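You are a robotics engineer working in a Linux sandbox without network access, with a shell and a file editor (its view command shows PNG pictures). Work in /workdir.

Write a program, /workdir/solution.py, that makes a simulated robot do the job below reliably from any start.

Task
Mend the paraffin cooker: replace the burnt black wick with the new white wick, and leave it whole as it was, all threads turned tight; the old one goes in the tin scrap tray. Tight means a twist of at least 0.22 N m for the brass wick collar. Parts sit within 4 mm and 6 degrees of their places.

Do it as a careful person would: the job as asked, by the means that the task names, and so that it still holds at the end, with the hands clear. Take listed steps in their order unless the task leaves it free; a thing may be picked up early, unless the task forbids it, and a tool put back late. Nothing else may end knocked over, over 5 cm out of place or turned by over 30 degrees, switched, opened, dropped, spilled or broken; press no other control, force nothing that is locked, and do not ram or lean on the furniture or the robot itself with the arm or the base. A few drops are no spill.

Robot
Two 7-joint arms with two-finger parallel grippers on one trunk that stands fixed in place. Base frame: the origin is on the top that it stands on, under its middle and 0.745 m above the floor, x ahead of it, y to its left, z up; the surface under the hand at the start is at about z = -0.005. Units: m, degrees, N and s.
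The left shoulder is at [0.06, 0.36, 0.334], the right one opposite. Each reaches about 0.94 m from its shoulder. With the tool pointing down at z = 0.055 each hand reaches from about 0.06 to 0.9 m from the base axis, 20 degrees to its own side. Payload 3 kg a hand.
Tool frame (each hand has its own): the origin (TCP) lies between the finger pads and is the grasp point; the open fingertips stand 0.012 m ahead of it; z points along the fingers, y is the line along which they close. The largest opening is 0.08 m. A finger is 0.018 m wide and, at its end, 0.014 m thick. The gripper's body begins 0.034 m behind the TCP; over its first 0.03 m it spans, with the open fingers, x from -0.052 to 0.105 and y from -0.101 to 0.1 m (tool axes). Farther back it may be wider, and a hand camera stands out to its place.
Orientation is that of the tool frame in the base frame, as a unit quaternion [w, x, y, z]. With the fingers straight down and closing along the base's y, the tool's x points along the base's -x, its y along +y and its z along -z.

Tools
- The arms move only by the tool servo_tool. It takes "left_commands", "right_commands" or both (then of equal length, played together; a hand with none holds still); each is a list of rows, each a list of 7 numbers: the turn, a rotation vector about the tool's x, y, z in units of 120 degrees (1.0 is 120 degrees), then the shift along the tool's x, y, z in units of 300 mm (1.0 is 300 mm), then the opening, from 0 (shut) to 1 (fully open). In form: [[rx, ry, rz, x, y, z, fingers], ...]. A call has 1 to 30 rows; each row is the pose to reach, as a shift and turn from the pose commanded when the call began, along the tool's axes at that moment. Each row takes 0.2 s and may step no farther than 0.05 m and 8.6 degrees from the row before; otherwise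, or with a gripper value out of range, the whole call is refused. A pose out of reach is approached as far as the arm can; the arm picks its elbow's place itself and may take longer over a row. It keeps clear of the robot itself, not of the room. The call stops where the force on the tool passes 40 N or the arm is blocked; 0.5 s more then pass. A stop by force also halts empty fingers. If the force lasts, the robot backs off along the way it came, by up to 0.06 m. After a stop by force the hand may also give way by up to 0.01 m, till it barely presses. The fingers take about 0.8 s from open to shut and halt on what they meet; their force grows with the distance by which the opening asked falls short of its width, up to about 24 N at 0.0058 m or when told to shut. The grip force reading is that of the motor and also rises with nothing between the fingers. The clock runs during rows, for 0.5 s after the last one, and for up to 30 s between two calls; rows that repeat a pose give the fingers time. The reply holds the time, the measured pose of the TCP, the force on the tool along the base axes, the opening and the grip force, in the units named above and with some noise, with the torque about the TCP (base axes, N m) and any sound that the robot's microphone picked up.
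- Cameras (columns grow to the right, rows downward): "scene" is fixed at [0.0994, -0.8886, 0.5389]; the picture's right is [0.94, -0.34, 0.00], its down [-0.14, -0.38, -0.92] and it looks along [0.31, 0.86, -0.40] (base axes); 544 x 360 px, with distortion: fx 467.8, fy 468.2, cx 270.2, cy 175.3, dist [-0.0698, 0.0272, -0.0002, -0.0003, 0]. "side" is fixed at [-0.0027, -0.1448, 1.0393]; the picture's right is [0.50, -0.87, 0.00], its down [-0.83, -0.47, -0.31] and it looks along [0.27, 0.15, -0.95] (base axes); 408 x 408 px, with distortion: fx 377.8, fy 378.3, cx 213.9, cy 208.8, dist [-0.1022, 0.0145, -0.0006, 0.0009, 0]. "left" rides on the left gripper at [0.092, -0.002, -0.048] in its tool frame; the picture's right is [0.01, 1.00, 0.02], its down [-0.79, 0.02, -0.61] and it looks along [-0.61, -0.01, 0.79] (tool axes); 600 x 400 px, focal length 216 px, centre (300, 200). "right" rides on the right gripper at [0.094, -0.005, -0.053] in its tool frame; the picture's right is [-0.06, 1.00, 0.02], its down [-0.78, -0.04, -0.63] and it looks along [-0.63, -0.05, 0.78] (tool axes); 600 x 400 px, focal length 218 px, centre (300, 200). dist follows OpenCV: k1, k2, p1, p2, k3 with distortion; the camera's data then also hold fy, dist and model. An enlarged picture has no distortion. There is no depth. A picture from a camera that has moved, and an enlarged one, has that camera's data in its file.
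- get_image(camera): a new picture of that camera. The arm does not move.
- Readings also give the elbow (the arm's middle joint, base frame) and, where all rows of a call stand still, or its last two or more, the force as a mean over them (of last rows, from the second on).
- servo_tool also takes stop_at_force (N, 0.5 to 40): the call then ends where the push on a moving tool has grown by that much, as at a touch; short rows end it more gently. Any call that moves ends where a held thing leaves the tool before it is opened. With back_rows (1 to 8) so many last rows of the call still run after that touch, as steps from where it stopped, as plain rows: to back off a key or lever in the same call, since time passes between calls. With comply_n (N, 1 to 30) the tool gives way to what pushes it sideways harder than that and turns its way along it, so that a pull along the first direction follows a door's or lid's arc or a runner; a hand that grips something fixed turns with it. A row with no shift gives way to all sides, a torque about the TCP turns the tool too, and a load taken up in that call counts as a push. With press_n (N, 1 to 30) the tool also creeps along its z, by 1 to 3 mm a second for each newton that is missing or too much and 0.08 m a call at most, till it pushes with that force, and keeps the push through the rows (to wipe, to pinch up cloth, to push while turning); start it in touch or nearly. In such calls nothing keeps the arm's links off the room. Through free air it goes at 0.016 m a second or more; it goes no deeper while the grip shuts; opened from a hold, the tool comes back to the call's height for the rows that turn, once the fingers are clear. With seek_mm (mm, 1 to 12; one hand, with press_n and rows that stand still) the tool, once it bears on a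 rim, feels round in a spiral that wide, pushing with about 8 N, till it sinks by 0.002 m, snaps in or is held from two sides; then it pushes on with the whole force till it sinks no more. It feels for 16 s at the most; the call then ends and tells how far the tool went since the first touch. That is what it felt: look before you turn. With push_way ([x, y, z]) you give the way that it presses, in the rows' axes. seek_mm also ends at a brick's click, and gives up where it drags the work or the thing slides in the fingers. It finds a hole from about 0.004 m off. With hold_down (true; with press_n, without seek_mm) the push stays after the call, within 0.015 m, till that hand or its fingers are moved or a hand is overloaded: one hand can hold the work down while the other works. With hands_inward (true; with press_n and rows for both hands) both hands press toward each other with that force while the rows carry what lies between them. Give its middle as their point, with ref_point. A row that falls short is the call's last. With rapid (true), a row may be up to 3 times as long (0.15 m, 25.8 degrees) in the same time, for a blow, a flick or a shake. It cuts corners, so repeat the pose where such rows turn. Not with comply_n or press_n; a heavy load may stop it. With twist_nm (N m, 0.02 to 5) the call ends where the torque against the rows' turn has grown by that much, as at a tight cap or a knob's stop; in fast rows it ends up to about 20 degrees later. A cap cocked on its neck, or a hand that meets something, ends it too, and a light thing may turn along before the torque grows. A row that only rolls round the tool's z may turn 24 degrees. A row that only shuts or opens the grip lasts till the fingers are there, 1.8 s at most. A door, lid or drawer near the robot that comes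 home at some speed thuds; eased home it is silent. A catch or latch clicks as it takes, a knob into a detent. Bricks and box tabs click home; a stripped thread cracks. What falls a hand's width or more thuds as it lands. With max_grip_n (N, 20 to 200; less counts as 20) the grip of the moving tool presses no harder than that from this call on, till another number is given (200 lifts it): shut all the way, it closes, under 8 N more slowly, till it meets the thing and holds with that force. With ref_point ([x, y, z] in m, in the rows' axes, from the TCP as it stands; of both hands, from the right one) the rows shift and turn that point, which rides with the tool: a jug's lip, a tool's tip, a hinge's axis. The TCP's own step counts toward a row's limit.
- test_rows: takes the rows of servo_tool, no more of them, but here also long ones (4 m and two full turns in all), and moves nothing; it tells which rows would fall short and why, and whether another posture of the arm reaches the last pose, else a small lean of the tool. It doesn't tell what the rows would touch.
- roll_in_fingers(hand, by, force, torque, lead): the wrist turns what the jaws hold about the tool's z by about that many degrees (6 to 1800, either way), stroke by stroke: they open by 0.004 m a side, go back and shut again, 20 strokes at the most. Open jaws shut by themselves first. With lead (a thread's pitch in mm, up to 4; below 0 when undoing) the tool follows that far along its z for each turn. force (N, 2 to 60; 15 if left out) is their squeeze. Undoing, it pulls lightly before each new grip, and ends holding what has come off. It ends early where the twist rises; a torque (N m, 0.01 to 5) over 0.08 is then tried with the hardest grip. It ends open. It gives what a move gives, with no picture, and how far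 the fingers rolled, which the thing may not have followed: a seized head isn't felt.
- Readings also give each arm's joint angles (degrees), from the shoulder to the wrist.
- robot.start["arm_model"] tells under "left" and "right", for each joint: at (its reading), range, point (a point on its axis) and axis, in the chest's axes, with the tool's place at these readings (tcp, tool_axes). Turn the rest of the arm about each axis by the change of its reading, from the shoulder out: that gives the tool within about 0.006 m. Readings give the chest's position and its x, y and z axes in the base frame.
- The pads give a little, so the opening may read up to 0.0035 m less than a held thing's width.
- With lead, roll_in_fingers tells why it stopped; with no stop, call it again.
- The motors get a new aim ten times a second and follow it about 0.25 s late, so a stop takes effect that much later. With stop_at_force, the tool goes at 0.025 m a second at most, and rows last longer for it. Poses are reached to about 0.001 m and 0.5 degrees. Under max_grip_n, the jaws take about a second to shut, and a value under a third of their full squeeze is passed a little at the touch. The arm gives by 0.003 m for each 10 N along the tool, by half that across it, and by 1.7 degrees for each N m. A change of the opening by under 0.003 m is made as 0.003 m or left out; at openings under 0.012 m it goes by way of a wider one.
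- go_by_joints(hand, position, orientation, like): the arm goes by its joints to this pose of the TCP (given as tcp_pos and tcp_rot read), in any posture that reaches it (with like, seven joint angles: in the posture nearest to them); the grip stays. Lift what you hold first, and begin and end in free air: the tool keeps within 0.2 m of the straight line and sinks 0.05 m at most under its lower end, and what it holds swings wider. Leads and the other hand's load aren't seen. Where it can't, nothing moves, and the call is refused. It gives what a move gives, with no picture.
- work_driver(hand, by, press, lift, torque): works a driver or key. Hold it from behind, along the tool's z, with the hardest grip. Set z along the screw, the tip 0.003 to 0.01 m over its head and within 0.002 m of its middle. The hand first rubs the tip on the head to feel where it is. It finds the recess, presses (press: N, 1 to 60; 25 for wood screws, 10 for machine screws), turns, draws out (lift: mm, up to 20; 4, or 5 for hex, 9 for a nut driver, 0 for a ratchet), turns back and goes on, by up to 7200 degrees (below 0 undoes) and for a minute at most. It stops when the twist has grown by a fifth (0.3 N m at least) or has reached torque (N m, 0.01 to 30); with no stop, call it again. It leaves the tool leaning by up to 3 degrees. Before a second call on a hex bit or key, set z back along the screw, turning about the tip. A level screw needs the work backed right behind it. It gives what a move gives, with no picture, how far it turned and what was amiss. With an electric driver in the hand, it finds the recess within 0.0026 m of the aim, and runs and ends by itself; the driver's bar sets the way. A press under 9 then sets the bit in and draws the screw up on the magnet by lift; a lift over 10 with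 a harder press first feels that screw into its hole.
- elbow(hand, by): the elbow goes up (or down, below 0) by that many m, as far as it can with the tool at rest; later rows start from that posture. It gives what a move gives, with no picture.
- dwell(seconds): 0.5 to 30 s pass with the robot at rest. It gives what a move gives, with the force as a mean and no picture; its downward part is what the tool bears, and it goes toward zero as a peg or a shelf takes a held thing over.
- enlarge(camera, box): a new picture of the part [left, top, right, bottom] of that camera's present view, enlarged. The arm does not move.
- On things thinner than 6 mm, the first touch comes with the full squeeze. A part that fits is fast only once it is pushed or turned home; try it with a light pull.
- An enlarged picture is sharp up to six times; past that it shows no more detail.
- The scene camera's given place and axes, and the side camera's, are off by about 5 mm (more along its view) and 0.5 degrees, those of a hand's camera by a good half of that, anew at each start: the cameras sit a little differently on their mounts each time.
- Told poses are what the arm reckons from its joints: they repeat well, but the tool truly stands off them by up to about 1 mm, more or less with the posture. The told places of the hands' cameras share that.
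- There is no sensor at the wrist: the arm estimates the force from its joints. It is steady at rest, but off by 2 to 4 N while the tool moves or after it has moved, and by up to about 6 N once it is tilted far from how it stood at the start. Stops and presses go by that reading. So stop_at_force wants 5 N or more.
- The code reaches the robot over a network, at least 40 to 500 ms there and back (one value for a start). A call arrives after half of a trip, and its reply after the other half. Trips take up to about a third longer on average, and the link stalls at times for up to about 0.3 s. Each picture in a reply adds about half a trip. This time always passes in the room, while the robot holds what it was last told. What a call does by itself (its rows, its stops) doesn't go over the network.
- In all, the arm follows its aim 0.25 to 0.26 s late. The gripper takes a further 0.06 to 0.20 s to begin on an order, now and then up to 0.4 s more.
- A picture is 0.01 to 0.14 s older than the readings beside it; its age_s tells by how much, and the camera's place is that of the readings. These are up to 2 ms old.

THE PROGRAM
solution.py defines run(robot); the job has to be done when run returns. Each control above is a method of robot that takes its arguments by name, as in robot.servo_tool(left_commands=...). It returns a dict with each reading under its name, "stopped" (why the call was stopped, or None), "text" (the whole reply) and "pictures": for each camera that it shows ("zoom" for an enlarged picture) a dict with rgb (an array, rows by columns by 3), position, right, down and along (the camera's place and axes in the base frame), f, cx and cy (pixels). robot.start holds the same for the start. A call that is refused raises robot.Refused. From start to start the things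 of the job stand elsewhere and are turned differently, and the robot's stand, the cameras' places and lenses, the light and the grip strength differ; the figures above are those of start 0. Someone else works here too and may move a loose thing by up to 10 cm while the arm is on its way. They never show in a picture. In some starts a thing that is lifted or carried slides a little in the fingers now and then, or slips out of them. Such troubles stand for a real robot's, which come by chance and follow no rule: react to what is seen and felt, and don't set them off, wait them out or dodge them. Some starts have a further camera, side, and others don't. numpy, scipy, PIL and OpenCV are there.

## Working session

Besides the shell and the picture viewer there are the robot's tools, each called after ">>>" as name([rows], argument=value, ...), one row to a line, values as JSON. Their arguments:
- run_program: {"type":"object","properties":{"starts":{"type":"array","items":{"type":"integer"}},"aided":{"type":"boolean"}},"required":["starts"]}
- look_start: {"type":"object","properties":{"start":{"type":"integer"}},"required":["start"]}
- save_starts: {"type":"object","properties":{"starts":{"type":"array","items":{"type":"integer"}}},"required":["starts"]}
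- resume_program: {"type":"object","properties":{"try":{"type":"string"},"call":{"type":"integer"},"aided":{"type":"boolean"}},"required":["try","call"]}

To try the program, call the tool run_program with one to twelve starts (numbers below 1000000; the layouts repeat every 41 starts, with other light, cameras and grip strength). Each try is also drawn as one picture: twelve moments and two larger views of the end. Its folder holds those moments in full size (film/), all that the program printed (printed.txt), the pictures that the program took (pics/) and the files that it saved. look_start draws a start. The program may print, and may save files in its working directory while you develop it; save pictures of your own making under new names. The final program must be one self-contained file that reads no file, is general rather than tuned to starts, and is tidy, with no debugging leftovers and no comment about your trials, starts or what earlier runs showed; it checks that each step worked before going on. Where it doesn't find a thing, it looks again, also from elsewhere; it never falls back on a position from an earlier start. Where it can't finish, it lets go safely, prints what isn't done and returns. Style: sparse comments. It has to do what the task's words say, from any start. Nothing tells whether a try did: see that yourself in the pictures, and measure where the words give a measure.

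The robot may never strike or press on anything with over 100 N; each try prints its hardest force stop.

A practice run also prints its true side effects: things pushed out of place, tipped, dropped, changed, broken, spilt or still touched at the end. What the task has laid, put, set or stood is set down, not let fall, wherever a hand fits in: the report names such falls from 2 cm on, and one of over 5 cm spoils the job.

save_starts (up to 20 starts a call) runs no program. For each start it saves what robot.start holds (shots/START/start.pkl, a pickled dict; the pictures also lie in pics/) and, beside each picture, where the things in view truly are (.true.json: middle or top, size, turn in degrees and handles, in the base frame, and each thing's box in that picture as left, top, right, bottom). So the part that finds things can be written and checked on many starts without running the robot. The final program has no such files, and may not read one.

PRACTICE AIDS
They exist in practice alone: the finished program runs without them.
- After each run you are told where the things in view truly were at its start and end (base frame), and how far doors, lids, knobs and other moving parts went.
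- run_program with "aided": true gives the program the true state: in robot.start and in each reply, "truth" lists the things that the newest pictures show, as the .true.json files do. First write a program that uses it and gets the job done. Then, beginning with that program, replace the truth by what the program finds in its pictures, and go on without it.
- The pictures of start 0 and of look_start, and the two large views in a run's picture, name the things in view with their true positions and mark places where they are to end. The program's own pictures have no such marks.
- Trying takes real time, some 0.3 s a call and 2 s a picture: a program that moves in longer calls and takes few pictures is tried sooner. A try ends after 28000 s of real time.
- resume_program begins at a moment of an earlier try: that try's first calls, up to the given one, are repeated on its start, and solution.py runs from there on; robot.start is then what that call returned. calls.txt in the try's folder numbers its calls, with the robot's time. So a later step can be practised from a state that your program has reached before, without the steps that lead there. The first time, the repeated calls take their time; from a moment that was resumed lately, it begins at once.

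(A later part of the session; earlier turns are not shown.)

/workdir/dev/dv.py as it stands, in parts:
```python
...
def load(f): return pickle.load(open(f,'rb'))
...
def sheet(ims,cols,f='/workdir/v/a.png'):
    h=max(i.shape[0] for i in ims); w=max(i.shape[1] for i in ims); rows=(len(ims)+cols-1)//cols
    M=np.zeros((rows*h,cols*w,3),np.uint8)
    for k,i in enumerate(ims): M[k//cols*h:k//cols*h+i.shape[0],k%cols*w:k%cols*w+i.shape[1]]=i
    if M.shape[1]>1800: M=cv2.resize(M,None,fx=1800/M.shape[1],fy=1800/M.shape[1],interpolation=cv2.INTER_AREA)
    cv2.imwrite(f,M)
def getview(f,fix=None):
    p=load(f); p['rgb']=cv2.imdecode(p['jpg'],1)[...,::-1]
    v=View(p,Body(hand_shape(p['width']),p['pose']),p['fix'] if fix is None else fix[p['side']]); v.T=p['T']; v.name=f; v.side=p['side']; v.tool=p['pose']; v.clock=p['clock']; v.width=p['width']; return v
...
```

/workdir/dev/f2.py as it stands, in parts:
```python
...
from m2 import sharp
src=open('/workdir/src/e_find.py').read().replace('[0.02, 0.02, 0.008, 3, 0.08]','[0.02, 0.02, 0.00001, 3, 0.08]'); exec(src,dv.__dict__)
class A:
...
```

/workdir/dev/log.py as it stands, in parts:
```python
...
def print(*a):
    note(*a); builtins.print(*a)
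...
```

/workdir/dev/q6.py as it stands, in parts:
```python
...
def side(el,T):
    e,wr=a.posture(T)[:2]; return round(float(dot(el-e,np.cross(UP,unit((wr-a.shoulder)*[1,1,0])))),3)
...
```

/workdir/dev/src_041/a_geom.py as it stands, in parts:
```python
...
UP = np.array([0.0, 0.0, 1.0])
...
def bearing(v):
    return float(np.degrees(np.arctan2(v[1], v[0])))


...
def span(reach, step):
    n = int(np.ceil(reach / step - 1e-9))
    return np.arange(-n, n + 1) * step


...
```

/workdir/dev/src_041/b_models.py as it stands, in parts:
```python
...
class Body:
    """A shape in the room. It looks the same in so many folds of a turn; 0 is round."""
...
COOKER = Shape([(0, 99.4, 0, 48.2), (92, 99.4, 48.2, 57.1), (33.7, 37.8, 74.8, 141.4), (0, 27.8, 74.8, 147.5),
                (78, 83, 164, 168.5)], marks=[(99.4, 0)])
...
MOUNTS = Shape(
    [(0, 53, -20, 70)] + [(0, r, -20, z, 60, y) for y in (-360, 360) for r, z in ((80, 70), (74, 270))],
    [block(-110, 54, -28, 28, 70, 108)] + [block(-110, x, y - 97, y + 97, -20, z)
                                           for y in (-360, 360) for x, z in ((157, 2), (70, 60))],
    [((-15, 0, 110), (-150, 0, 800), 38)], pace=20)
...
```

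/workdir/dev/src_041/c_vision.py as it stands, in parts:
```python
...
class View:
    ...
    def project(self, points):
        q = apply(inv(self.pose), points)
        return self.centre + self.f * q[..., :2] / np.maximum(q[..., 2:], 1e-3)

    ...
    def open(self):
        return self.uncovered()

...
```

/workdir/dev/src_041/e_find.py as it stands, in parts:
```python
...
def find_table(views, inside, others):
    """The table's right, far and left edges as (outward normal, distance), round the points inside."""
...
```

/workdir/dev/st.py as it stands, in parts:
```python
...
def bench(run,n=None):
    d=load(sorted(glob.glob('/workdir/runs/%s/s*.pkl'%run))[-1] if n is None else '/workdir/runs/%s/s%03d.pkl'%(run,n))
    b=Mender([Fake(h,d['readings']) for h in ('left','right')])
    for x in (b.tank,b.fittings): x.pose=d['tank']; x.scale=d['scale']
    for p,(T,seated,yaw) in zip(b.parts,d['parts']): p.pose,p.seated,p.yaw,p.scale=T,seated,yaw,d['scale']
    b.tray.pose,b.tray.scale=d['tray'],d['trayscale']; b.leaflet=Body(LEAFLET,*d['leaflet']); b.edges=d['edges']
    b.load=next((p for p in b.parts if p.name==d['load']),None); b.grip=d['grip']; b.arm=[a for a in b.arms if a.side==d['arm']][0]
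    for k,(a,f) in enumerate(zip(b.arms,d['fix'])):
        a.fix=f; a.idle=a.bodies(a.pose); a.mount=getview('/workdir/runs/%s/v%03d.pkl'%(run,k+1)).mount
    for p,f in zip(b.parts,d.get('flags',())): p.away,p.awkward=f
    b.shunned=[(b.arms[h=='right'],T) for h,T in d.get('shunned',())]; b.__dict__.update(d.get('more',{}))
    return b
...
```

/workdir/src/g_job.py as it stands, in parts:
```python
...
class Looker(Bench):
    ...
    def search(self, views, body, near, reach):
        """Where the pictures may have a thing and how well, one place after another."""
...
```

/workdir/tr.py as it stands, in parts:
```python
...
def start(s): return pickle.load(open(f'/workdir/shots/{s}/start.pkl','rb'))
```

```bash
cd /workdir && export OMP_NUM_THREADS=1 && dev/ev.sh 044_start303 | uniq | head -30; grep -E "^overview|^cooker|^==|^search" runs/044_start303/log.txt | cut -c1-200 | head -50; grep -E "^stroke" runs/044_start303/log.txt | awk '{printf "%s ", $2}'; cat src/e_find.py | sed -n 1,169p
```

```text
## 044_start303
NO WAY [ 0.3 -20 0.26 -20 0 0 ]
Again pot stand Again [] survey/use/rest/go/balk 46
NO WAY [ 0.3 -20 0.26 -20 0 0 ]
Again pot stand Again [] survey/use/rest/go/balk 101
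NO WAY [ 0.3 -20 0.26 -20 0 0 ]
Again pot stand Again [] survey/use/rest/go/balk 145
NO WAY [ 0.3 -20 0.26 -20 0 0 ]
Again pot stand Again [] survey/use/rest/go/balk 201
NO WAY [ 0.3 -20 0.26 -20 0 0 ]
Again pot stand Again [] survey/use/rest/go/balk 251
NO WAY [ 0.3 -20 0.26 -20 0 0 ]
Again pot stand Again [] survey/use/rest/go/balk 293
NO WAY [ 0.3 -20 0.26 -20 0 0 ]
Again pot stand Again [] survey/use/rest/go/balk 355
NO WAY [ 0.3 -20 0.26 -20 0 0 ]
Again pot stand Again [] survey/use/rest/go/balk 403
NO WAY [ 0.3 -20 0.26 -20 0 0 ]
Again pot stand Again [] survey/use/rest/go/balk 458
NO WAY [ 0.3 -20 0.26 -20 0 0 ]
Again pot stand Again [] survey/use/rest/go/balk 508
NO WAY [ 0.3 -20 0.26 -20 0 0 ]
Again pot stand Again [] survey/use/rest/go/balk 566
NO WAY [ 0.3 -20 0.26 -20 0 0 ]
Again pot stand Again [] survey/use/rest/go/balk 619
NO WAY [ 0.3 -20 0.26 -20 0 0 ]
Again pot stand Again [] survey/use/rest/go/balk 676
NO WAY [ 0.3 -20 0.26 -20 0 0 ]
Again pot stand Again [] survey/use/rest/go/balk 721
Again new wick Again ['new wick'] take/approach/see 1535
overview 0.63 0.8
overview 0.65 0.73
overview 0.65 0.71
overview 0.66 0.71
overview 0.66 0.74
overview 0.67 0.73
overview 0.65 0.74
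overview 0.65 0.72
overview 0.65 0.72
overview 0.65 0.73
overview 0.65 0.72
overview 0.65 0.73
overview 0.65 0.73
overview 0.66 0.72
overview 0.66 0.72
cooker 0.71 -0.25 -0.1 [np.float64(0.6345274545839101), np.float64(0.6197842644136549), np.float64(0.6601197724962576)]
search tray [101] [(np.float64(0.79), [240, 223, 5], 0), (np.float64(0.78), [241, 223, 5], 0), (np.float64(0.57), [242, 201, 5], 0)] 149
search new wick [101] [(np.float64(0.66), [113, 163, 10], 0), (np.float64(0.66), [113, 163, 10], 0), (np.float64(0.66), [113, 163, 10], 0)] 167
== pot stand None left 0 [ 0.37 -0.35]  0 -> 0 179
== flame spreader None right 21 [0.295 0.025]  0 -> 0 188
== casing None left 28 [0.245 0.475]  0 -> 0 194
== outer sleeve None left 0 [0.52 0.3 ]  0 -> 0 198
== inner sleeve None right 21 [ 0.32 -0.55]  0 -> 0 203
== collar None left 0 [0.495 0.475]  0 -> 0 207
== burnt wick tray right 28 [0.239 0.222]  0 -> 0 216
== new wick tank right 14 [ 0.217 -0.143]  0 -> 0 219
search new wick [158] [(np.float64(0.77), [123, 222, 9], 0), (np.float64(0.25), [198, 200, 9], 0), (np.float64(0.13), [187, 322, 9], 0)] 228
== new wick tank left 49 [ 0.217 -0.143]  0 -> 0 232
== collar tank left 0 [ 0.217 -0.143]  0 -> 0 238
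== inner sleeve tank right 21 [ 0.214 -0.139]  0 -> 0 253
== outer sleeve tank left 0 [ 0.214 -0.139]  0 -> 0 259
== casing tank left 28 [ 0.214 -0.139]  0 -> 0 263
== flame spreader tank right 21 [ 0.213 -0.14 ]  0 -> 0 268
== pot stand tank left 0 [ 0.213 -0.139]  0 -> 0 273
-20.0 -40.0 -200.0 -200.0 -200.0 -200.0 -200.0 -200.0 190.0 190.0 190.0 190.0 84.97 56.0 56.0 56.0 56.0 56.0 56.0 56.0 -17.49 -16.82 -16.49 -16.37 12.0 12.0 12.0 12.0 12.0 12.0 12.0 12.0 12.0 # ---------------------------------------------------------------- finding things

def find_cooker(views):
    """Where green surrounds orange, roughly."""
    spots = shifts(grid(np.arange(0, 0.8, 0.008), np.arange(-0.8, 0.8, 0.008), [TOP]))
    around = way(np.arange(0, 360, 20))
    score = 0
    for view in views:
        green = view.tone[..., 1] - view.tone[..., 0]
        deck, casing, table = (sample(green, view.project(place(spots, r * around + z * UP))).mean(1)
                               for r, z in ((0.078, 0.052), (0.03, 0.11), (0.14, 0)))
        score = score + np.maximum(np.minimum(deck - casing, deck - table), 0)
    return spots[score.argmax()]


def in_line(view, body, aside, deep):
    """The body shifted to where this one picture has it, whatever the camera's error."""
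    ray = unit(body.middle - view.eye)
    across = unit(np.cross(ray, view.pose[:3, 1]))
    body = slide([view], body, (aside, aside, deep / 3), axes=np.array([across, np.cross(ray, across), 3 * ray]))
    return fit([view], body, [0.004] * 3 + [0.5] * 3)


def pad_offset(views):
    """Where one camera's pictures have the open fingers, in the tool's axes."""
    views = [copy.copy(view) for view in views]
    for view in views:
        view.hand = view.hand.at(np.eye(4))
    pads = slide(views, Body(PADS), (0.009, 0.009, 0.007), axes=(views[0].pose[:3, :3] * [1, 1, 2]).T)
    return fit(views, pads, [0.003] * 3 + [0] * 3, reaches=(0.001, 0.0005, 0.0003)).pose[:3, 3]


def calibrate(views, cooker, aside, deep):
    """The cooker's place and size together with each camera's error, from several sides."""
    fixes = list({id(view.fix): view.fix for view in views}.values())
    for fix in fixes:
        fix[:3] -= pad_offset([view for view in views if view.fix is fix])
    by_pads = np.array(fixes) * [1, 1, 1, 0, 0, 0]
    pairs = [[(*pair[:4], 12) for pair in pair_edges(v, [in_line(v, cooker, aside, deep)], (), 0.001)]
             for v in views]

    def build(x):
        for fix, value in zip(fixes, by_pads + x[5:].reshape(-1, 6)):
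            fix[:] = value
        pose = shift(x[0], x[1], TOP + x[2] - cooker.pose[2, 3]) @ cooker.pose @ rot("z", x[3])
        return [Body(cooker.shape, pose, cooker.scale + x[4])]

    spread = np.array([0.02, 0.02, 0.008, 3, 0.08] + ([0.0005] * 3 + [0.3] * 3) * len(fixes))
    x = solve(views, build, np.zeros(len(spread)), 10 * spread, pairs, 5)
    return build(refine(views, build, spread, x=x, reaches=(0.001, 0.0006)))[0]


def scan(views, body, ways, spots, tolerance, others):
    """The body set down on each spot at whichever of the turns matches best, and how well that does."""
    laid, own = body.laid(ways), body.at(np.eye(4))
    scores, shown = np.zeros((len(ways), len(spots))), np.full(len(spots), 0.5)
    tiles = np.unique(np.round(spots / 0.14), axis=0, return_inverse=True)[1].ravel()
    for view in views:
        seen = np.any([view.shows(spots + k * own.middle, (view.hand, *others)) for k in (1, 2)], 0)
        shown += seen
        for tile in np.unique(tiles[seen]):
            some = np.flatnonzero(seen & (tiles == tile))
            centre = spots[some].mean(0)
            for row, pose in zip(scores, laid):
                there = body.at(shift(*centre) @ pose)
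                edges, normals = view.outline(there, framed=False)
                few = np.linspace(0, len(edges) - 1, min(len(edges), 64)).astype(int)
                uv = view.project(there.world(edges[few, :3]) + (spots[some] - centre)[:, None])
                row[some] += view.agreement(uv, normals[few], view.pixels(tolerance, centre)).sum(1) / 64
    return shifts(spots) @ laid[scores.argmax(0)], scores.max(0) / shown


def tipped(tilts):
    """Turns that tip an upright thing by these angles, to all sides."""
    return np.array([rot("z", yaw) @ rot("x", a) for a in tilts
                     for yaw in np.linspace(0, 360, 1 + int(30 * way(a)[1]), endpoint=False)])


def peaks(spots, scores, count, apart_by):
    best, scores = [], scores.copy()
    while len(best) < count and scores.max(initial=0) > 0:
        best.append(scores.argmax())
        scores[norm(spots - spots[best[-1]]) < apart_by] = 0
    return best


def likelier(views, kept, found, others):
    """The place found by search only if it is clearly the better one, and the more so the farther off."""
    doubt = 0.03 + min(8 * apart(kept.pose, found.pose), 0.17)
    return found if match(views, found, others) > match(views, kept, others) + doubt else kept


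def on_level(views, body, reach, others, give=0.0):
    """The body moved on its level, within reach, to where the pictures have it."""
    found = slide(views, body, (reach, reach, 0), others)
    lying = abs(body.pose[2, 2]) < 0.99
    if body.folds and not lying:
        found = swivel(views, found, 12, others)
    spread = 0.002, 0.002, give, *[2000 * give * lying] * 2, lying or bool(body.folds)
    kept, found = (fit(views, b, spread, others) for b in (body, found))
    return likelier(views, kept, found, others)


def anyhow(views, body, others):
    """The body moved and turned freely, also end for end, to where the pictures have it nearby."""
    tries, step = [], 0.06 * body.radius
    leans = np.array([turn([a, b, 0]) for a, b in grid(span(10, 5), span(10, 5))])
    nudges = (shifts(grid(*[span(2 * step, step)] * 3))[:, None] @ leans).reshape(-1, 4, 4)
    centre = body.at(np.eye(4)).middle
    for flip in (0, 180):
        found = body.at(body.pose @ about(centre, rot("x", flip)))
        found = slide(views, found, [6 * step] * 3, others, finest=3 * step)
        for tolerance in (step, 0.6 * step):
            found = best_move(views, found, found.pose @ about(centre, nudges) @ inv(found.pose), tolerance, others)
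            if body.folds:
                found = swivel(views, found, 180 / body.folds, others)
            found = fit(views, found, [0.003] * 3 + [4, 4, bool(body.folds)], others, found.pose @ shift(*centre))
        tries.append(found)
    return max(tries, key=lambda found: match(views, found, others) + 0.01 * found.pose[2, 2])


def stretch(views, body, others, spread):
    """Refine the place, turn and size of something that stands on the table."""
    def build(x):
        return [Body(body.shape, shift(*x[:2]) @ body.pose @ rot("z", x[2]), body.scale + x[3], body.folds)]

    return build(refine(views, build, (0.01, 0.01, 4, spread), others, (0.006, 0.004, 0.003, 0.002)))[0]


def find_leaflet(views, near, others):
    tries = []
    for yaw, size in itertools.product(np.arange(-130, -49, 5), (0.94, 1.0, 1.06)):
        body = Body(LEAFLET, shift(*near) @ rot("z", yaw) @ shift(0, 0.25, 0.002), size)
        edges = LEAFLET.edges[::4]
        offsets = grid(span(0.3, 0.012), span(0.17, 0.008), [0]) @ body.pose[:3, :3].T
        score = 0
        for view in views:
            points = body.world(edges[:, :3]) + offsets[:, None]
            uv, normals = view.normals(points, points + edges[:, 3:] @ body.pose[:3, :3].T / 1000)
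            score = score + (view.agreement(uv, normals, 2.8) * sample(view.open, uv / 4)).mean(1)
        tries.append((score.max(), body.at(shift(*offsets[score.argmax()]) @ body.pose)))
    tries = [stretch(views, body, others, 0.05) for _, body in sorted(tries, key=lambda t: -t[0])[:5]]
    return max(tries, key=lambda body: match(views, body, others, 0.002))


def find_table(views, inside, others):
    """The table's right, far and left edges as (outward normal, distance), round the points inside."""
    centre, along = inside.mean(0), span(0.4, 0.02)
    masks = [view.uncovered(others, centre[2]) for view in views]
    best = -1, None
    for yaw in span(24, 0.75):
        total, edges = 0, []
        for normal in way(yaw + span(90, 90)):
            side = np.cross(UP, normal)
            out = ((inside - centre) @ normal).max() + np.arange(0.005, 0.6, 0.004)
            points = centre + out[:, None, None] * normal + along[:, None] * side
            votes, seen = 0, 25
            for view, mask in zip(views, masks):
                uv, normals = view.normals(points, points + side / 1000)
                weight = sample(mask, uv / 4)
                votes, seen = votes + (view.agreement(uv, normals, 1.4) * weight).sum(1), seen + weight.sum(1)
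            score = votes / seen
            first = np.argmax(score >= min(0.6 * score.max(), 0.3))
            total += score[first:first + 4].max()
            edges.append((normal, centre @ normal + out[first]))
        best = max(best, (total, edges), key=lambda t: t[0])
    return best[1]
```

```bash
cd /workdir && export OMP_NUM_THREADS=1 && cat dev/dv.py; ls dev; cat src/c_vision.py | sed -n 1,125p
```

```text
import sys,pickle,glob,time
for f in sorted(glob.glob('/workdir/src/*.py')): exec(compile(open(f).read(),f,'exec'))
np.set_printoptions(precision=4,suppress=True,linewidth=180)
def load(f): return pickle.load(open(f,'rb'))
def oldview(f,fix,h='right'):
    p=load(f); r=p['reading']; q=r[h+'_tcp_rot']
    T=shift(*r[h+'_tcp_pos']); T[:3,:3]=Rotation.from_quat([*q[1:],q[0]]).as_matrix()
    v=View(p,Body(hand_shape(r[h+'_width']),T),fix); v.T=p['T']; v.name=f; return v
def draw(v,bodies,others=(),k=1.5,txt=''):
    im=(255*(v.rgb[...,::-1]/255.)**0.65).astype('u1'); im=cv2.resize(im,None,fx=k,fy=k,interpolation=cv2.INTER_CUBIC if k>1 else cv2.INTER_AREA)
    cols=[(0,255,255),(255,255,0),(255,0,255),(0,0,255),(0,255,0),(255,120,0),(255,255,255),(0,128,255)]
    for i,b in enumerate(bodies):
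        e,n=v.outline(b,[o for o in (*bodies,*others) if o is not b])
        for u in v.project(b.world(e[:,:3]))*k-0.5:
            cv2.circle(im,(int(u[0]*16),int(u[1]*16)),10,cols[i%8],-1,cv2.LINE_AA,4)
    im=np.ascontiguousarray(im[::-1,::-1]); cv2.putText(im,txt,(4,14),0,0.5,(0,255,255),1); return im
def sheet(ims,cols,f='/workdir/v/a.png'):
    h=max(i.shape[0] for i in ims); w=max(i.shape[1] for i in ims); rows=(len(ims)+cols-1)//cols
    M=np.zeros((rows*h,cols*w,3),np.uint8)
    for k,i in enumerate(ims): M[k//cols*h:k//cols*h+i.shape[0],k%cols*w:k%cols*w+i.shape[1]]=i
    if M.shape[1]>1800: M=cv2.resize(M,None,fx=1800/M.shape[1],fy=1800/M.shape[1],interpolation=cv2.INTER_AREA)
    cv2.imwrite(f,M)
def getview(f,fix=None):
    p=load(f); p['rgb']=cv2.imdecode(p['jpg'],1)[...,::-1]
    v=View(p,Body(hand_shape(p['width']),p['pose']),p['fix'] if fix is None else fix[p['side']]); v.T=p['T']; v.name=f; v.side=p['side']; v.tool=p['pose']; v.clock=p['clock']; v.width=p['width']; return v
def views_of(d,fix=None): return [getview(f,fix) for f in sorted(glob.glob('/workdir/runs/'+d+'/v*.pkl'))]
chk.py
drop.py
dv.py
e.py
e1.py
e10.py
e11.py
e12.py
e13.py
e14.py
e15.py
e2.py
e3.py
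e4.py
e5.py
e6.py
e7.py
e8.py
e9.py
ed.py
ev.sh
f1.py
f2.py
final_043.py
fix15.npy
geo.py
h1.py
judge.py
lay.py
lib0.py
log.py
m1.py
m2.py
m3.py
m4.py
mkres.py
p1.py
p2.py
p3.py
plan1.py
probe.py
q1.py
q2.py
q3.py
q4.py
q5.py
q6.py
res.py
s1.py
src_021
src_025
src_027
src_031
src_035
src_041
st.py
t1.py
t10.py
t11.py
t12.py
t13.py
t14.py
t15.py
t16.py
t17.py
t18.py
t19.py
t2.py
t20.py
t21.py
t22.py
t23.py
t24.py
t25.py
t26.py
t2b.py
t3.py
t4.py
t5.py
t6.py
t7.py
t8.py
t9.py
tip.py
tl.sh
tp.py
tq.py
ts.py
u1.py
u2.py
u3.py
u4.py
u5.py
u6.py
u7.py
u8.py
w1.py
w2.py
w3.py
# ---------------------------------------------------------------- vision

def sample(image, uv):
    """Bilinear values at picture points of any shape; zero outside."""
    flat = np.clip(uv.reshape(-1, 2) - 0.5, -9, 9999).astype(np.float32)
    n = len(flat)
    flat = np.pad(flat, ((0, -n % 1024 + 1024 * (n == 0)), (0, 0))).reshape(-1, 1024, 2)
    values = cv2.remap(image, flat, None, cv2.INTER_LINEAR)
    return values.reshape(-1, *image.shape[2:])[:n].reshape(uv.shape[:-1] + image.shape[2:])


class View:
    """A hand camera's picture. fix, shared with the arm, shifts and turns the camera about the TCP."""

    def __init__(self, picture, hand, fix):
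        self.rgb = picture["rgb"]
        self.f, self.centre = picture["f"], np.array([picture["cx"], picture["cy"]])
        told = np.eye(4)
        told[:3] = np.stack([picture[k] for k in ("right", "down", "along", "position")], 1)
        self.hand, self.fix, self.mount = hand, fix, inv(hand.pose) @ told
        self.tone = np.log(cv2.GaussianBlur(self.rgb.astype(np.float32), (0, 0), 1.0) + 25)
        self.grain = float(np.median(norm(np.gradient(self.tone, axis=1)))) + 0.001
        self.fields, self.mask = {}, np.ones(self.rgb.shape[:2], np.float32)

    @property
    def pose(self):
        return self.hand.pose @ shift(*self.fix[:3]) @ turn(self.fix[3:]) @ self.mount

    @property
    def eye(self):
        return self.pose[:3, 3]

    def project(self, points):
        q = apply(inv(self.pose), points)
        return self.centre + self.f * q[..., :2] / np.maximum(q[..., 2:], 1e-3)

    def rays(self, uv):
        q = (uv - self.centre) / self.f
        return unit(np.concatenate([q, np.ones_like(q[..., :1])], -1) @ self.pose[:3, :3].T)

    def pixels(self, length, point):
        return self.f * length / max(apply(inv(self.pose), point)[2], 0.03)

    def shows(self, points, others=()):
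        uv = self.project(points)
        seen = np.all((uv > 3) & (uv < np.array(self.rgb.shape[1::-1]) - 3), -1)
        for body in others:
            seen[seen] = ~body.hides(points[seen], self.eye)
        return seen

    def uncovered(self, others=(), level=0.0):
        """At a quarter of the picture's size: 1 where the table's plane would show."""
        rows, columns = self.rgb.shape[:2]
        rays = self.rays(grid(np.arange(2, rows, 4), np.arange(2, columns, 4))[:, ::-1])
        points = self.eye + rays * (level - self.eye[2]) / np.minimum(rays[:, 2:], -0.1)
        mask = self.shows(points, (self.hand, *others)).reshape(len(range(2, rows, 4)), -1)
        return ndimage.binary_erosion(mask).astype(np.float32)

    def open(self):
        return self.uncovered()

    def outline(self, body, others=(), framed=True):
        """The body's visible edge points (its own axes) and their normals in the picture."""
        edges = body.shape.outline(body.local(self.eye))
        points = body.world(edges[:, :3])
        covers = () if body.shape is PADS else (body, self.hand, *others)
        edges = edges[self.shows(points, covers) if framed else ~body.hides(points, self.eye)]
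        return edges, self.normals(body.world(edges[:, :3]), body.world(edges[:, :3] + edges[:, 3:]))[1]

    def without(self, bodies):
        """The same picture with the edges of known things wiped out."""
        view = copy.copy(self)
        view.fields, view.mask = {}, self.mask.copy()
        for body in bodies:
            edges = self.outline(body, bodies)[0]
            ends = [self.project(body.world(edges[:, :3] + s * edges[:, 3:])).astype(int).tolist() for s in (-3, 3)]
            width = self.pixels(0.002, body.middle)
            for a, b in zip(*ends):
                cv2.line(view.mask, a, b, 0, int(max(3.5 * width if body.shape is TRAY else min(width, 7), 3)))
        return view

    def normals(self, points, onward):
        uv = self.project(points)
        along = unit(self.project(onward) - uv)
        return uv, along[..., ::-1] * [-1, 1]

    def field(self, blur):
        """Edge direction as a doubled angle, of length near 1 on a clear edge."""
        level = int(np.clip(np.round(2 * np.log2(max(blur, 0.7))), -1, 8))
        if level not in self.fields:
            sigma = 2 ** (level / 2)
            gy, gx = np.gradient(self.tone, axis=(0, 1))
            xx, yy, xy = (gx * gx).sum(2), (gy * gy).sum(2), (gx * gy).sum(2)
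            field = np.dstack([xx - yy, 2 * xy]) * (self.mask / (xx + yy + (4 * self.grain) ** 2))[..., None]
            field = cv2.GaussianBlur(field, (0, 0), sigma) * np.hypot(1, sigma / 1.6)
            self.fields[level] = (field / np.maximum(norm(field), 1)[..., None]).astype(np.float32)
        return self.fields[level]

    def agreement(self, uv, normals, blur):
        field = sample(self.field(blur), uv)
        nx, ny = normals[..., 0], normals[..., 1]
        return field[..., 0] * (nx * nx - ny * ny) + field[..., 1] * 2 * nx * ny

    def edges_near(self, uv, normals, reach):
        """The likeliest edge along each normal, and how far to trust it."""
        steps = np.arange(-np.ceil(2 * reach) - 2, np.ceil(2 * reach) + 3)
        line = uv[:, None] + steps[:, None] * normals[:, None]
        along = normals[:, None, ::-1] * [-1, 1]
        profile = sum(sample(self.tone, line + k * along) for k in (-2, 0, 2)) / 3
        slope = norm(profile[:, 2:] - profile[:, :-2]) / 2
        slope[np.any(profile[..., 0] < 3, 1)] = 0
        a, b, c = slope[:, :-2], slope[:, 1:-1], slope[:, 2:]
        clear = b ** 2 / (b ** 2 + (3 * self.grain) ** 2)
        worth = (b > a) * (b >= c) * clear * np.sqrt(b) * np.exp(-0.5 * (steps[2:-2] / reach) ** 2)
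        i, k = np.arange(len(uv)), worth.argmax(1)
        a, b, c = a[i, k], b[i, k], c[i, k]
        offset = steps[2:-2][k] + np.clip(0.5 * (c - a) / np.maximum(2 * b - a - c, 1e-6), -0.5, 0.5)
        return uv + offset[:, None] * normals, clear[i, k] * (worth[i, k] > 0)


def pair_edges(view, bodies, others, reach):
    """Per body: model points, normals, the picture's edge points and their weights."""
    pairs = []
    for body in bodies:
```

```bash
cd /workdir/dev && export OMP_NUM_THREADS=1 && cat > x1.py <<'EOF'
from st import *
run='044_start303'
b=bench(run, int(sorted(glob.glob('/workdir/runs/%s/s*.pkl'%run))[0][-7:-4]))
fix={a.side:a.fix for a in b.arms}
cooker=Body(COOKER,b.tank.pose,b.tank.scale); others=[cooker,Body(MOUNTS),b.leaflet]
feet=np.vstack([cooker.skin,b.leaflet.skin])*[1,1,0]+b.level*UP
def show(v,edges):
    im=(255*(v.rgb[...,::-1]/255.)**0.65).astype('u1').copy()
    for (n,d),c in zip(edges,[(0,0,255),(0,255,0),(255,0,0)]):
        p=n*d+span(0.9,0.02)[:,None]*np.cross(UP,n)+b.level*UP
        for u in v.project(p): cv2.circle(im,(int(np.clip(u[0],-9,999)),int(np.clip(u[1],-9,999))),1,c,-1)
    return np.ascontiguousarray(im[::-1,::-1])
ims=[]
for k in range(15):
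    vs=[getview('/workdir/runs/%s/v%03d.pkl'%(run,3+4*k+j),fix) for j in range(4)]
    e=find_table(vs,feet,others); print(k,[v.side[0] for v in vs],round(bearing(e[1][0]),1),np.round([x[1] for x in e],3))
    if k in (0,): ims+=[show(v,e) for v in vs]
print(bearing(b.edges[1][0]),[x[1] for x in b.edges])
sheet(ims,2)
EOF
python3 x1.py; sed -n 1,30p ../runs/044_start303/log.txt | cut -c1-150
```

```text
0 ['l', 'r', 'l', 'r'] -6.0 [0.634 0.62  0.32 ]
1 ['l', 'l', 'l', 'l'] -6.0 [0.63  0.608 0.304]
2 ['r', 'l', 'r', 'l'] -6.0 [0.634 0.62  0.308]
3 ['l', 'l', 'l', 'r'] -6.0 [0.634 0.628 0.3  ]
4 ['l', 'r', 'l', 'l'] -6.0 [0.634 0.624 0.316]
5 ['l', 'l', 'r', 'l'] -6.0 [0.634 0.628 0.652]
6 ['r', 'l', 'l', 'l'] -6.0 [0.634 0.628 0.3  ]
7 ['l', 'r', 'l', 'r'] -6.0 [0.634 0.62  0.304]
8 ['l', 'l', 'l', 'l'] -6.0 [0.634 0.632 0.316]
9 ['r', 'l', 'r', 'l'] -6.0 [0.634 0.62  0.312]
10 ['l', 'l', 'l', 'r'] -6.0 [0.634 0.632 0.3  ]
11 ['l', 'r', 'l', 'l'] -6.0 [0.634 0.62  0.316]
12 ['l', 'l', 'r', 'l'] -6.0 [0.634 0.628 0.324]
13 ['r', 'l', 'l', 'l'] -6.0 [0.634 0.628 0.3  ]
14 ['l', 'r', 'l', 'r'] -6.0 [0.634 0.624 0.3  ]
-6.000000000000001 [np.float64(0.6345274545839101), np.float64(0.6197842644136549), np.float64(0.6601197724962576)]
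       3.8 l n 5 [484.9  -9.5 399.9] yaw 0.0 lean 0.0 0.0 F [ 0.6 -0.3 -0.8] tz -0.17 w 80.0 0 el 0.00 sl 0.07 
       6.2 l n 8 [330.3  -9.5 450.6] yaw 0.2 lean -0.1 27.7 F [ 1.  -0.2  0.9] tz -0.14 w 80.0 0 el 0.00 sl 0.06 
       8.1 r n 5 [ 494.5 -474.   400.7] yaw 0.0 lean 0.0 0.0 F [-0.3  0.4 -1.3] tz 0.04 w 80.0 0 el 0.00 sl 0.12 
      10.5 r n 8 [ 330.7 -473.9  450.6] yaw 0.0 lean 0.1 27.7 F [ 1.6  1.4 -1.9] tz 0.05 w 80.0 0 el 0.00 sl 0.10 
overview 0.63 0.8
      20.0 r n10 [ 253.  -589.5  594.4] yaw -49.8 lean -0.0 0.3 F [ 0.8  3.1 -3.9] tz 0.08 w 80.0 0 el 0.05 sl 0.11 
      21.9 l n 5 [303.8 -53.9 398.6] yaw -5.0 lean 0.0 24.7 F [ 0.1 -1.4  1.2] tz -0.17 w 80.0 0 el 0.00 sl 0.06 
      23.8 l n 5 [272.4 -96.8 347.8] yaw -10.0 lean -0.2 21.5 F [-0.1  0.4  0.5] tz -0.08 w 80.0 0 el 0.00 sl 0.06 
      27.1 l n 5 [ 234.1 -137.   296. ] yaw -14.9 lean -0.3 18.3 F [ 0.8 -0.2  0. ] tz 0.07 w 80.0 0 el 0.01 sl 0.06 
      31.3 l n 6 [ 237.9 -135.1  295. ] yaw -34.9 lean -0.4 15.6 F [-1.3 -0.7  0.7] tz -0.02 w 80.0 0 el 0.00 sl 0.08 
      33.3 l n 6 [ 240.6 -132.9  294.9] yaw -54.9 lean -0.0 12.2 F [ 1.  -0.5  0.1] tz 0.00 w 80.0 0 el 0.00 sl 0.09 
      35.3 l n 6 [ 244.3 -129.6  293.9] yaw -75.2 lean -0.1 9.2 F [ 0.4  0.1 -0.3] tz -0.07 w 80.0 0 el 0.00 sl 0.11 
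      37.4 l n 6 [ 248.  -127.3  293.6] yaw -94.7 lean -0.2 5.9 F [ 0.2 -0.4 -0.1] tz 0.09 w 80.0 0 el 0.00 sl 0.13 
      39.5 l n 6 [ 251.2 -125.4  292.3] yaw -115.0 lean -0.0 3.0 F [ 0.5 -0.7  0. ] tz -0.11 w 80.0 0 el 0.00 sl 0.13 
      41.5 l n 6 [ 254.7 -123.   291.9] yaw -135.0 lean -0.3 0.0 F [-0.1 -0.9 -0.3] tz 0.11 w 80.0 0 el 0.00 sl 0.13 
      44.2 l n 6 [ 256.6 -139.2  292. ] yaw -157.5 lean -0.1 0.1 F [0.2 0.1 0.5] tz -0.05 w 80.0 0 el 0.00 sl 0.11 
      46.2 l n 6 [ 259.  -156.3  291.6] yaw -180.0 lean -0.1 0.0 F [-1.   0.4  1.3] tz -0.04 w 80.0 0 el 0.00 sl 0.09 
NO WAY [  0.3  -20.     0.26 -20.     0.     0.  ]
Again pot stand Again [] survey/use/rest/go/balk 46
      49.8 l n 6 [ 259.2 -156.5  400.2] yaw -179.9 lean -0.1 -0.0 F [ 0.  -0.7 -0.8] tz -0.04 w 80.0 0 el 0.00 sl 0.09 
      56.0 l n27 [ 330.6 -157.4  449.5] yaw 0.0 lean -0.2 28.0 F [-0.5  0.7  0.7] tz -0.01 w 80.0 0 el 0.01 sl 0.05 
      58.8 r n10 [ 330.8 -589.7  449.6] yaw 0.0 lean 0.2 28.2 F [-0.9  2.3 -1. ] tz 0.13 w 80.0 0 el 0.02 sl 0.12 
overview 0.65 0.73
      68.4 r n10 [ 253.2 -589.2  593.9] yaw -50.3 lean 0.2 0.2 F [-0.2  0.9 -2.6] tz 0.01 w 80.0 0 el 0.06 sl 0.11 
      70.3 l n 5 [ 304.9 -136.6  365.7] yaw 7.6 lean -0.2 32.0 F [-0.1 -0.5  0. ] tz -0.01 w 80.0 0 el 0.00 sl 0.05 
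      72.1 l n 5 [ 281.9 -115.5  282.5] yaw 15.2 lean -0.2 36.1 F [-0.1 -0.3  0.7] tz 0.04 w 80.0 0 el 0.00 sl 0.05 
      74.7 l n 6 [ 278.5 -117.5  283.6] yaw -6.0 lean 0.0 31.6 F [-0.5 -1.4  1.2] tz -0.12 w 80.0 0 el 0.00 sl 0.07 
      76.7 l n 6 [ 276.5 -119.8  285.3] yaw -26.2 lean -0.0 27.0 F [-0.1 -1.1 -0.4] tz -0.06 w 80.0 0 el 0.01 sl 0.08 
      78.9 l n 6 [ 273.3 -122.2  285.2] yaw -46.9 lean -0.3 22.5 F [ 0.3  0.1 -0.6] tz 0.03 w 80.0 0 el 0.00 sl 0.09 
      80.9 l n 6 [ 270.5 -124.9  286.7] yaw -67.6 lean -0.1 17.9 F [ 0.4 -0.2 -0.7] tz -0.09 w 80.0 0 el 0.00 sl 0.11 
```

View /workdir/v/a.png

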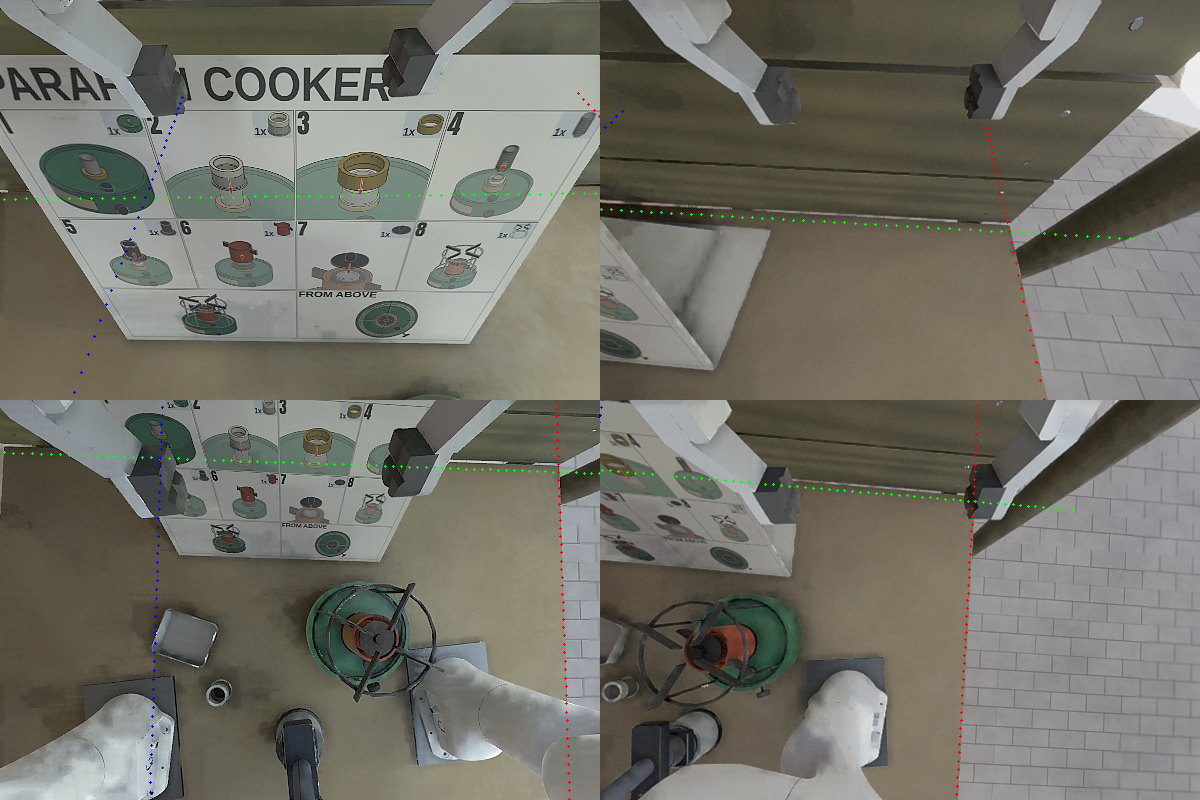

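```bash
cd /workdir/dev && export OMP_NUM_THREADS=1 && nproc && cat > x2.py <<'EOF'
from st import *
import re,collections
R=collections.defaultdict(list)
for d in sorted(glob.glob('/workdir/runs/0[34]*_start*')):
    s=sorted(glob.glob(d+'/s*.pkl'))
    if not s or not glob.glob(d+'/v006.pkl'): continue
    n=int(re.search(r'start(\d+)',d).group(1))
    try: st=load(s[0]); a=load(d+'/v005.pkl'); c=load(d+'/v006.pkl')
    except Exception as e: continue
    if a['side']!='left' or c['side']!='right' or a['pose'][2,3]<0.44: continue
    R[n%41].append((n,a['pose'][1,3],c['pose'][1,3],bearing(st['edges'][1][0]),*[e[1] for e in st['edges']],st['tank'][1,3]))
for k in sorted(R):
    r=np.array(R[k]); f=lambda j:'%.2f..%.2f'%(r[:,j].min(),r[:,j].max())
    print(k,len(r),'L',f(1),'R',f(2),'yaw %.0f'%r[0,3],'e',f(4),f(5),f(6),'tank %.2f'%r[0,7])
EOF
python3 x2.py
```

```text
1
0 1 L 0.06..0.06 R -0.37..-0.37 yaw -1 e 0.82..0.82 0.74..0.74 0.47..0.47 tank -0.12
1 2 L 0.08..0.12 R -0.41..-0.39 yaw -7 e 0.67..0.68 0.75..0.75 0.61..0.61 tank -0.12
2 2 L -0.03..0.03 R -0.48..-0.45 yaw 4 e 0.81..0.81 0.74..0.75 0.46..0.47 tank -0.18
3 2 L -0.04..0.02 R -0.48..-0.47 yaw 4 e 0.82..0.82 0.74..0.74 0.47..0.47 tank -0.19
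4 2 L 0.09..0.11 R -0.41..-0.33 yaw 7 e 0.70..0.70 0.75..0.76 0.59..0.59 tank -0.12
5 2 L -0.07..-0.02 R -0.52..-0.42 yaw -4 e 0.78..0.79 0.76..0.76 0.50..0.51 tank -0.24
6 2 L 0.14..0.16 R -0.33..-0.29 yaw -1 e 0.66..0.67 0.74..0.75 0.62..0.62 tank -0.08
7 2 L -0.08..-0.04 R -0.57..-0.56 yaw -2 e 0.79..0.79 0.63..0.64 0.49..0.49 tank -0.17
8 4 L -0.09..-0.03 R -0.51..-0.43 yaw -5 e 0.86..0.87 0.77..0.77 0.42..0.43 tank -0.18
9 1 L 0.16..0.16 R -0.32..-0.32 yaw 6 e 0.67..0.67 0.76..0.76 0.61..0.61 tank -0.10
10 1 L 0.00..0.00 R -0.44..-0.44 yaw 4 e 0.87..0.87 0.77..0.77 0.42..0.42 tank -0.17
11 3 L -0.03..-0.02 R -0.54..-0.54 yaw -5 e 0.87..0.87 0.60..0.61 0.41..0.41 tank -0.16
12 1 L 0.04..0.04 R -0.49..-0.49 yaw 4 e 0.75..0.75 0.72..0.72 0.54..0.54 tank -0.12
13 2 L 0.15..0.16 R -0.31..-0.31 yaw 1 e 0.76..0.76 0.78..0.79 0.52..0.53 tank -0.10
14 2 L -0.03..0.00 R -0.46..-0.43 yaw -6 e 0.72..0.72 0.77..0.77 0.57..0.57 tank -0.20
15 2 L -0.05..-0.02 R -0.48..-0.43 yaw 2 e 0.80..0.81 0.76..0.76 0.48..0.48 tank -0.22
16 2 L -0.03..-0.01 R -0.48..-0.47 yaw -6 e 0.63..0.63 0.61..0.62 0.65..0.66 tank -0.14
17 2 L -0.05..-0.04 R -0.50..-0.49 yaw 6 e 0.84..0.85 0.68..0.68 0.44..0.44 tank -0.19
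18 1 L 0.10..0.10 R -0.43..-0.43 yaw 6 e 0.69..0.69 0.73..0.73 0.59..0.59 tank -0.12
19 2 L -0.09..-0.01 R -0.53..-0.44 yaw -1 e 0.76..0.77 0.67..0.68 0.51..0.52 tank -0.15
20 1 L -0.04..-0.04 R -0.47..-0.47 yaw 1 e 0.73..0.73 0.77..0.77 0.55..0.55 tank -0.19
21 1 L 0.48..0.48 R 0.09..0.09 yaw 4 e 0.41..0.41 0.76..0.76 0.88..0.88 tank 0.16
22 2 L 0.04..0.06 R -0.51..-0.36 yaw -4 e 0.70..0.70 0.74..0.74 0.58..0.59 tank -0.15
23 1 L -0.02..-0.02 R -0.44..-0.44 yaw 2 e 0.81..0.81 0.64..0.64 0.48..0.48 tank -0.12
24 2 L -0.06..-0.03 R -0.52..-0.50 yaw -7 e 0.74..0.74 0.64..0.65 0.53..0.55 tank -0.18
25 2 L 0.04..0.11 R -0.41..-0.31 yaw -2 e 0.69..0.70 0.72..0.73 0.59..0.59 tank -0.11
26 2 L -0.08..-0.03 R -0.56..-0.40 yaw 5 e 0.83..0.84 0.73..0.74 0.45..0.46 tank -0.15
27 1 L 0.11..0.11 R -0.35..-0.35 yaw 2 e 0.74..0.74 0.76..0.76 0.53..0.53 tank -0.10
28 5 L -0.10..-0.03 R -0.55..-0.40 yaw -7 e 0.70..0.71 0.74..0.75 0.57..0.59 tank -0.20
29 2 L 0.04..0.11 R -0.45..-0.39 yaw -4 e 0.75..0.76 0.74..0.74 0.53..0.54 tank -0.14
30 2 L 0.00..0.04 R -0.42..-0.36 yaw 1 e 0.71..0.73 0.73..0.75 0.56..0.57 tank -0.14
31 4 L -0.03..0.05 R -0.46..-0.44 yaw 7 e 0.79..0.79 0.78..0.79 0.50..0.50 tank -0.18
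32 2 L 0.03..0.05 R -0.48..-0.42 yaw 2 e 0.78..0.78 0.75..0.76 0.50..0.51 tank -0.14
33 2 L -0.00..0.11 R -0.41..-0.38 yaw -2 e 0.78..0.78 0.75..0.75 0.50..0.50 tank -0.15
34 2 L 0.01..0.03 R -0.47..-0.43 yaw 2 e 0.76..0.77 0.78..0.78 0.51..0.51 tank -0.19
35 2 L -0.07..-0.02 R -0.51..-0.46 yaw -1 e 0.84..0.84 0.67..0.68 0.44..0.44 tank -0.19
36 1 L 0.18..0.18 R -0.32..-0.32 yaw 5 e 0.67..0.67 0.74..0.74 0.62..0.62 tank -0.10
37 3 L -0.06..-0.01 R -0.46..-0.43 yaw -6 e 0.75..0.76 0.75..0.76 0.52..0.53 tank -0.20
38 2 L -0.01..0.02 R -0.48..-0.38 yaw 0 e 0.77..0.78 0.76..0.76 0.50..0.51 tank -0.18
39 4 L -0.05..-0.02 R -0.54..-0.38 yaw 4 e 0.80..0.80 0.74..0.74 0.49..0.49 tank -0.18
```

```bash
cd /workdir/dev && export OMP_NUM_THREADS=1 && cat > x3.py <<'EOF'
from st import *
import re,inspect
src=open('/workdir/src/e_find.py').read(); src=src[src.index('def find_table'):].replace('edges.append((normal, centre @ normal + out[first]))','edges.append((normal, centre @ normal + out[first], score[first:first + 4].max(), score[:max(first-4,0)].max(initial=0)))')
exec(src)
seenl=set()
for d in ['/workdir/runs/044_start303']+sorted(glob.glob('/workdir/runs/0[34]*_start*'))[::-1][1:]:
    s=sorted(glob.glob(d+'/s*.pkl'))
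    if not s or not glob.glob(d+'/v006.pkl'): continue
    n=int(re.search(r'start(\d+)',d).group(1))
    if n%41 in seenl and n%41!=16: continue
    try: b=bench(d.split('/')[-1],int(s[0][-7:-4]))
    except Exception: continue
    fix={a.side:a.fix for a in b.arms}; vs=[getview(d+'/v%03d.pkl'%j,fix) for j in range(3,7)]
    if vs[2].tool[2,3]<0.44: continue
    seenl.add(n%41)
    cooker=Body(COOKER,b.tank.pose,b.tank.scale); others=[cooker,Body(MOUNTS),b.leaflet]
    feet=np.vstack([cooker.skin,b.leaflet.skin]+[a.shoulder for a in b.arms])*[1,1,0]+b.level*UP
    e=find_table(vs,feet,others)
    print(n,n%41,' | '.join('%.2f %+.0f s%.2f n%.2f'%(x[1],1000*(x[1]-y[1]),x[2],x[3]) for x,y in zip(e,b.edges)),flush=True)
EOF
python3 x3.py
```

```text
303 16 0.63 -2 s0.54 n0.00 | 0.62 +0 s0.54 n0.00 | 0.37 -287 s0.01 n0.00
216 11 0.87 +3 s0.47 n0.00 | 0.62 +4 s0.50 n0.13 | 0.41 +4 s0.52 n0.00
213 8 0.86 -3 s0.50 n0.02 | 0.76 -4 s0.44 n0.00 | 0.42 -5 s0.53 n0.00
171 7 0.78 -3 s0.58 n0.00 | 0.64 +8 s0.56 n0.04 | 0.50 +6 s0.48 n0.00
170 6 0.67 +5 s0.52 n0.00 | 0.74 -3 s0.56 n0.11 | 0.62 -3 s0.55 n0.03
169 5 0.79 +6 s0.57 n0.00 | 0.76 -7 s0.53 n0.07 | 0.50 -2 s0.26 n0.01
168 4 0.70 +3 s0.43 n0.00 | 0.75 -5 s0.54 n0.00 | 0.59 -4 s0.37 n0.00
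167 3 0.82 +4 s0.70 n0.00 | 0.74 +0 s0.50 n0.08 | 0.47 -0 s0.41 n0.00
166 2 0.81 +4 s0.68 n0.00 | 0.74 +4 s0.48 n0.02 | 0.47 +10 s0.35 n0.00
165 1 0.68 +2 s0.60 n0.00 | 0.75 +4 s0.58 n0.09 | 0.61 +1 s0.59 n0.00
164 0 0.82 +0 s0.55 n0.03 | 0.74 -0 s0.56 n0.07 | 0.47 +4 s0.36 n0.00
162 39 0.80 -4 s0.55 n0.00 | 0.74 -4 s0.55 n0.10 | 0.49 -5 s0.56 n0.00
161 38 0.78 +7 s0.68 n0.03 | 0.76 -0 s0.48 n0.06 | 0.51 -6 s0.44 n0.02
160 37 0.76 +4 s0.54 n0.00 | 0.75 +0 s0.55 n0.09 | 0.53 +5 s0.39 n0.01
186 22 0.70 +0 s0.58 n0.01 | 0.74 -0 s0.65 n0.10 | 0.58 +1 s0.61 n0.02
185 21 0.41 +7 s0.54 n0.00 | 0.76 +2 s0.55 n0.05 | 0.87 -4 s0.67 n0.02
184 20 0.73 +0 s0.71 n0.00 | 0.77 +0 s0.50 n0.06 | 0.55 -2 s0.43 n0.00
183 19 0.76 +4 s0.70 n0.07 | 0.69 +4 s0.50 n0.06 | 0.52 +11 s0.54 n0.00
182 18 0.69 -4 s0.30 n0.00 | 0.73 +4 s0.44 n0.00 | 0.60 +15 s0.26 n0.01
181 17 0.85 -4 s0.44 n0.00 | 0.68 +0 s0.50 n0.00 | 0.44 +0 s0.29 n0.00
180 16 0.63 -2 s0.56 n0.00 | 0.61 -4 s0.57 n0.00 | 0.65 +1 s0.41 n0.00
179 15 0.80 -1 s0.63 n0.00 | 0.76 +0 s0.42 n0.00 | 0.48 +4 s0.42 n0.00
178 14 0.72 -0 s0.39 n0.00 | 0.77 +0 s0.51 n0.07 | 0.57 -0 s0.36 n0.01
177 13 0.76 -0 s0.63 n0.04 | 0.79 +0 s0.50 n0.07 | 0.52 +2 s0.55 n0.00
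159 36 0.67 -3 s0.59 n0.01 | 0.74 +0 s0.62 n0.25 | 0.61 -1 s0.58 n0.01
158 35 0.84 +2 s0.59 n0.00 | 0.68 +0 s0.57 n0.00 | 0.45 +6 s0.43 n0.00
157 34 0.77 +2 s0.63 n0.00 | 0.78 +0 s0.49 n0.00 | 0.52 +6 s0.43 n0.00
156 33 0.78 +5 s0.60 n0.00 | 0.75 +0 s0.52 n0.00 | 0.50 +6 s0.54 n0.00
155 32 0.78 +0 s0.62 n0.02 | 0.76 +8 s0.47 n0.09 | 0.51 +9 s0.48 n0.00
154 31 0.79 +3 s0.46 n0.00 | 0.78 +0 s0.50 n0.00 | 0.50 +5 s0.40 n0.00
153 30 0.72 +3 s0.66 n0.00 | 0.74 +4 s0.53 n0.04 | 0.57 +5 s0.53 n0.02
152 29 0.76 +2 s0.40 n0.00 | 0.74 +0 s0.60 n0.04 | 0.54 +5 s0.41 n0.00
151 28 0.70 -0 s0.68 n0.00 | 0.75 +0 s0.53 n0.09 | 0.59 -0 s0.35 n0.01
150 27 0.75 +4 s0.61 n0.00 | 0.76 -0 s0.50 n0.00 | 0.54 +8 s0.60 n0.00
149 26 0.84 +7 s0.64 n0.00 | 0.73 -3 s0.53 n0.08 | 0.45 -3 s0.48 n0.00
148 25 0.70 +1 s0.67 n0.00 | 0.72 +0 s0.44 n0.04 | 0.59 -2 s0.52 n0.00
147 24 0.75 +8 s0.57 n0.00 | 0.64 +2 s0.54 n0.00 | 0.53 +2 s0.54 n0.00
146 23 0.81 -8 s0.51 n0.08 | 0.63 -4 s0.57 n0.03 | 0.48 -4 s0.35 n0.00
135 12 0.75 +2 s0.55 n0.00 | 0.72 -2 s0.56 n0.03 | 0.54 -7 s0.39 n0.00
133 10 0.87 +1 s0.64 n0.01 | 0.76 -7 s0.39 n0.00 | 0.41 -8 s0.41 n0.00
132 9 0.67 -0 s0.57 n0.00 | 0.76 +3 s0.59 n0.04 | 0.62 +12 s0.57 n0.03
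```

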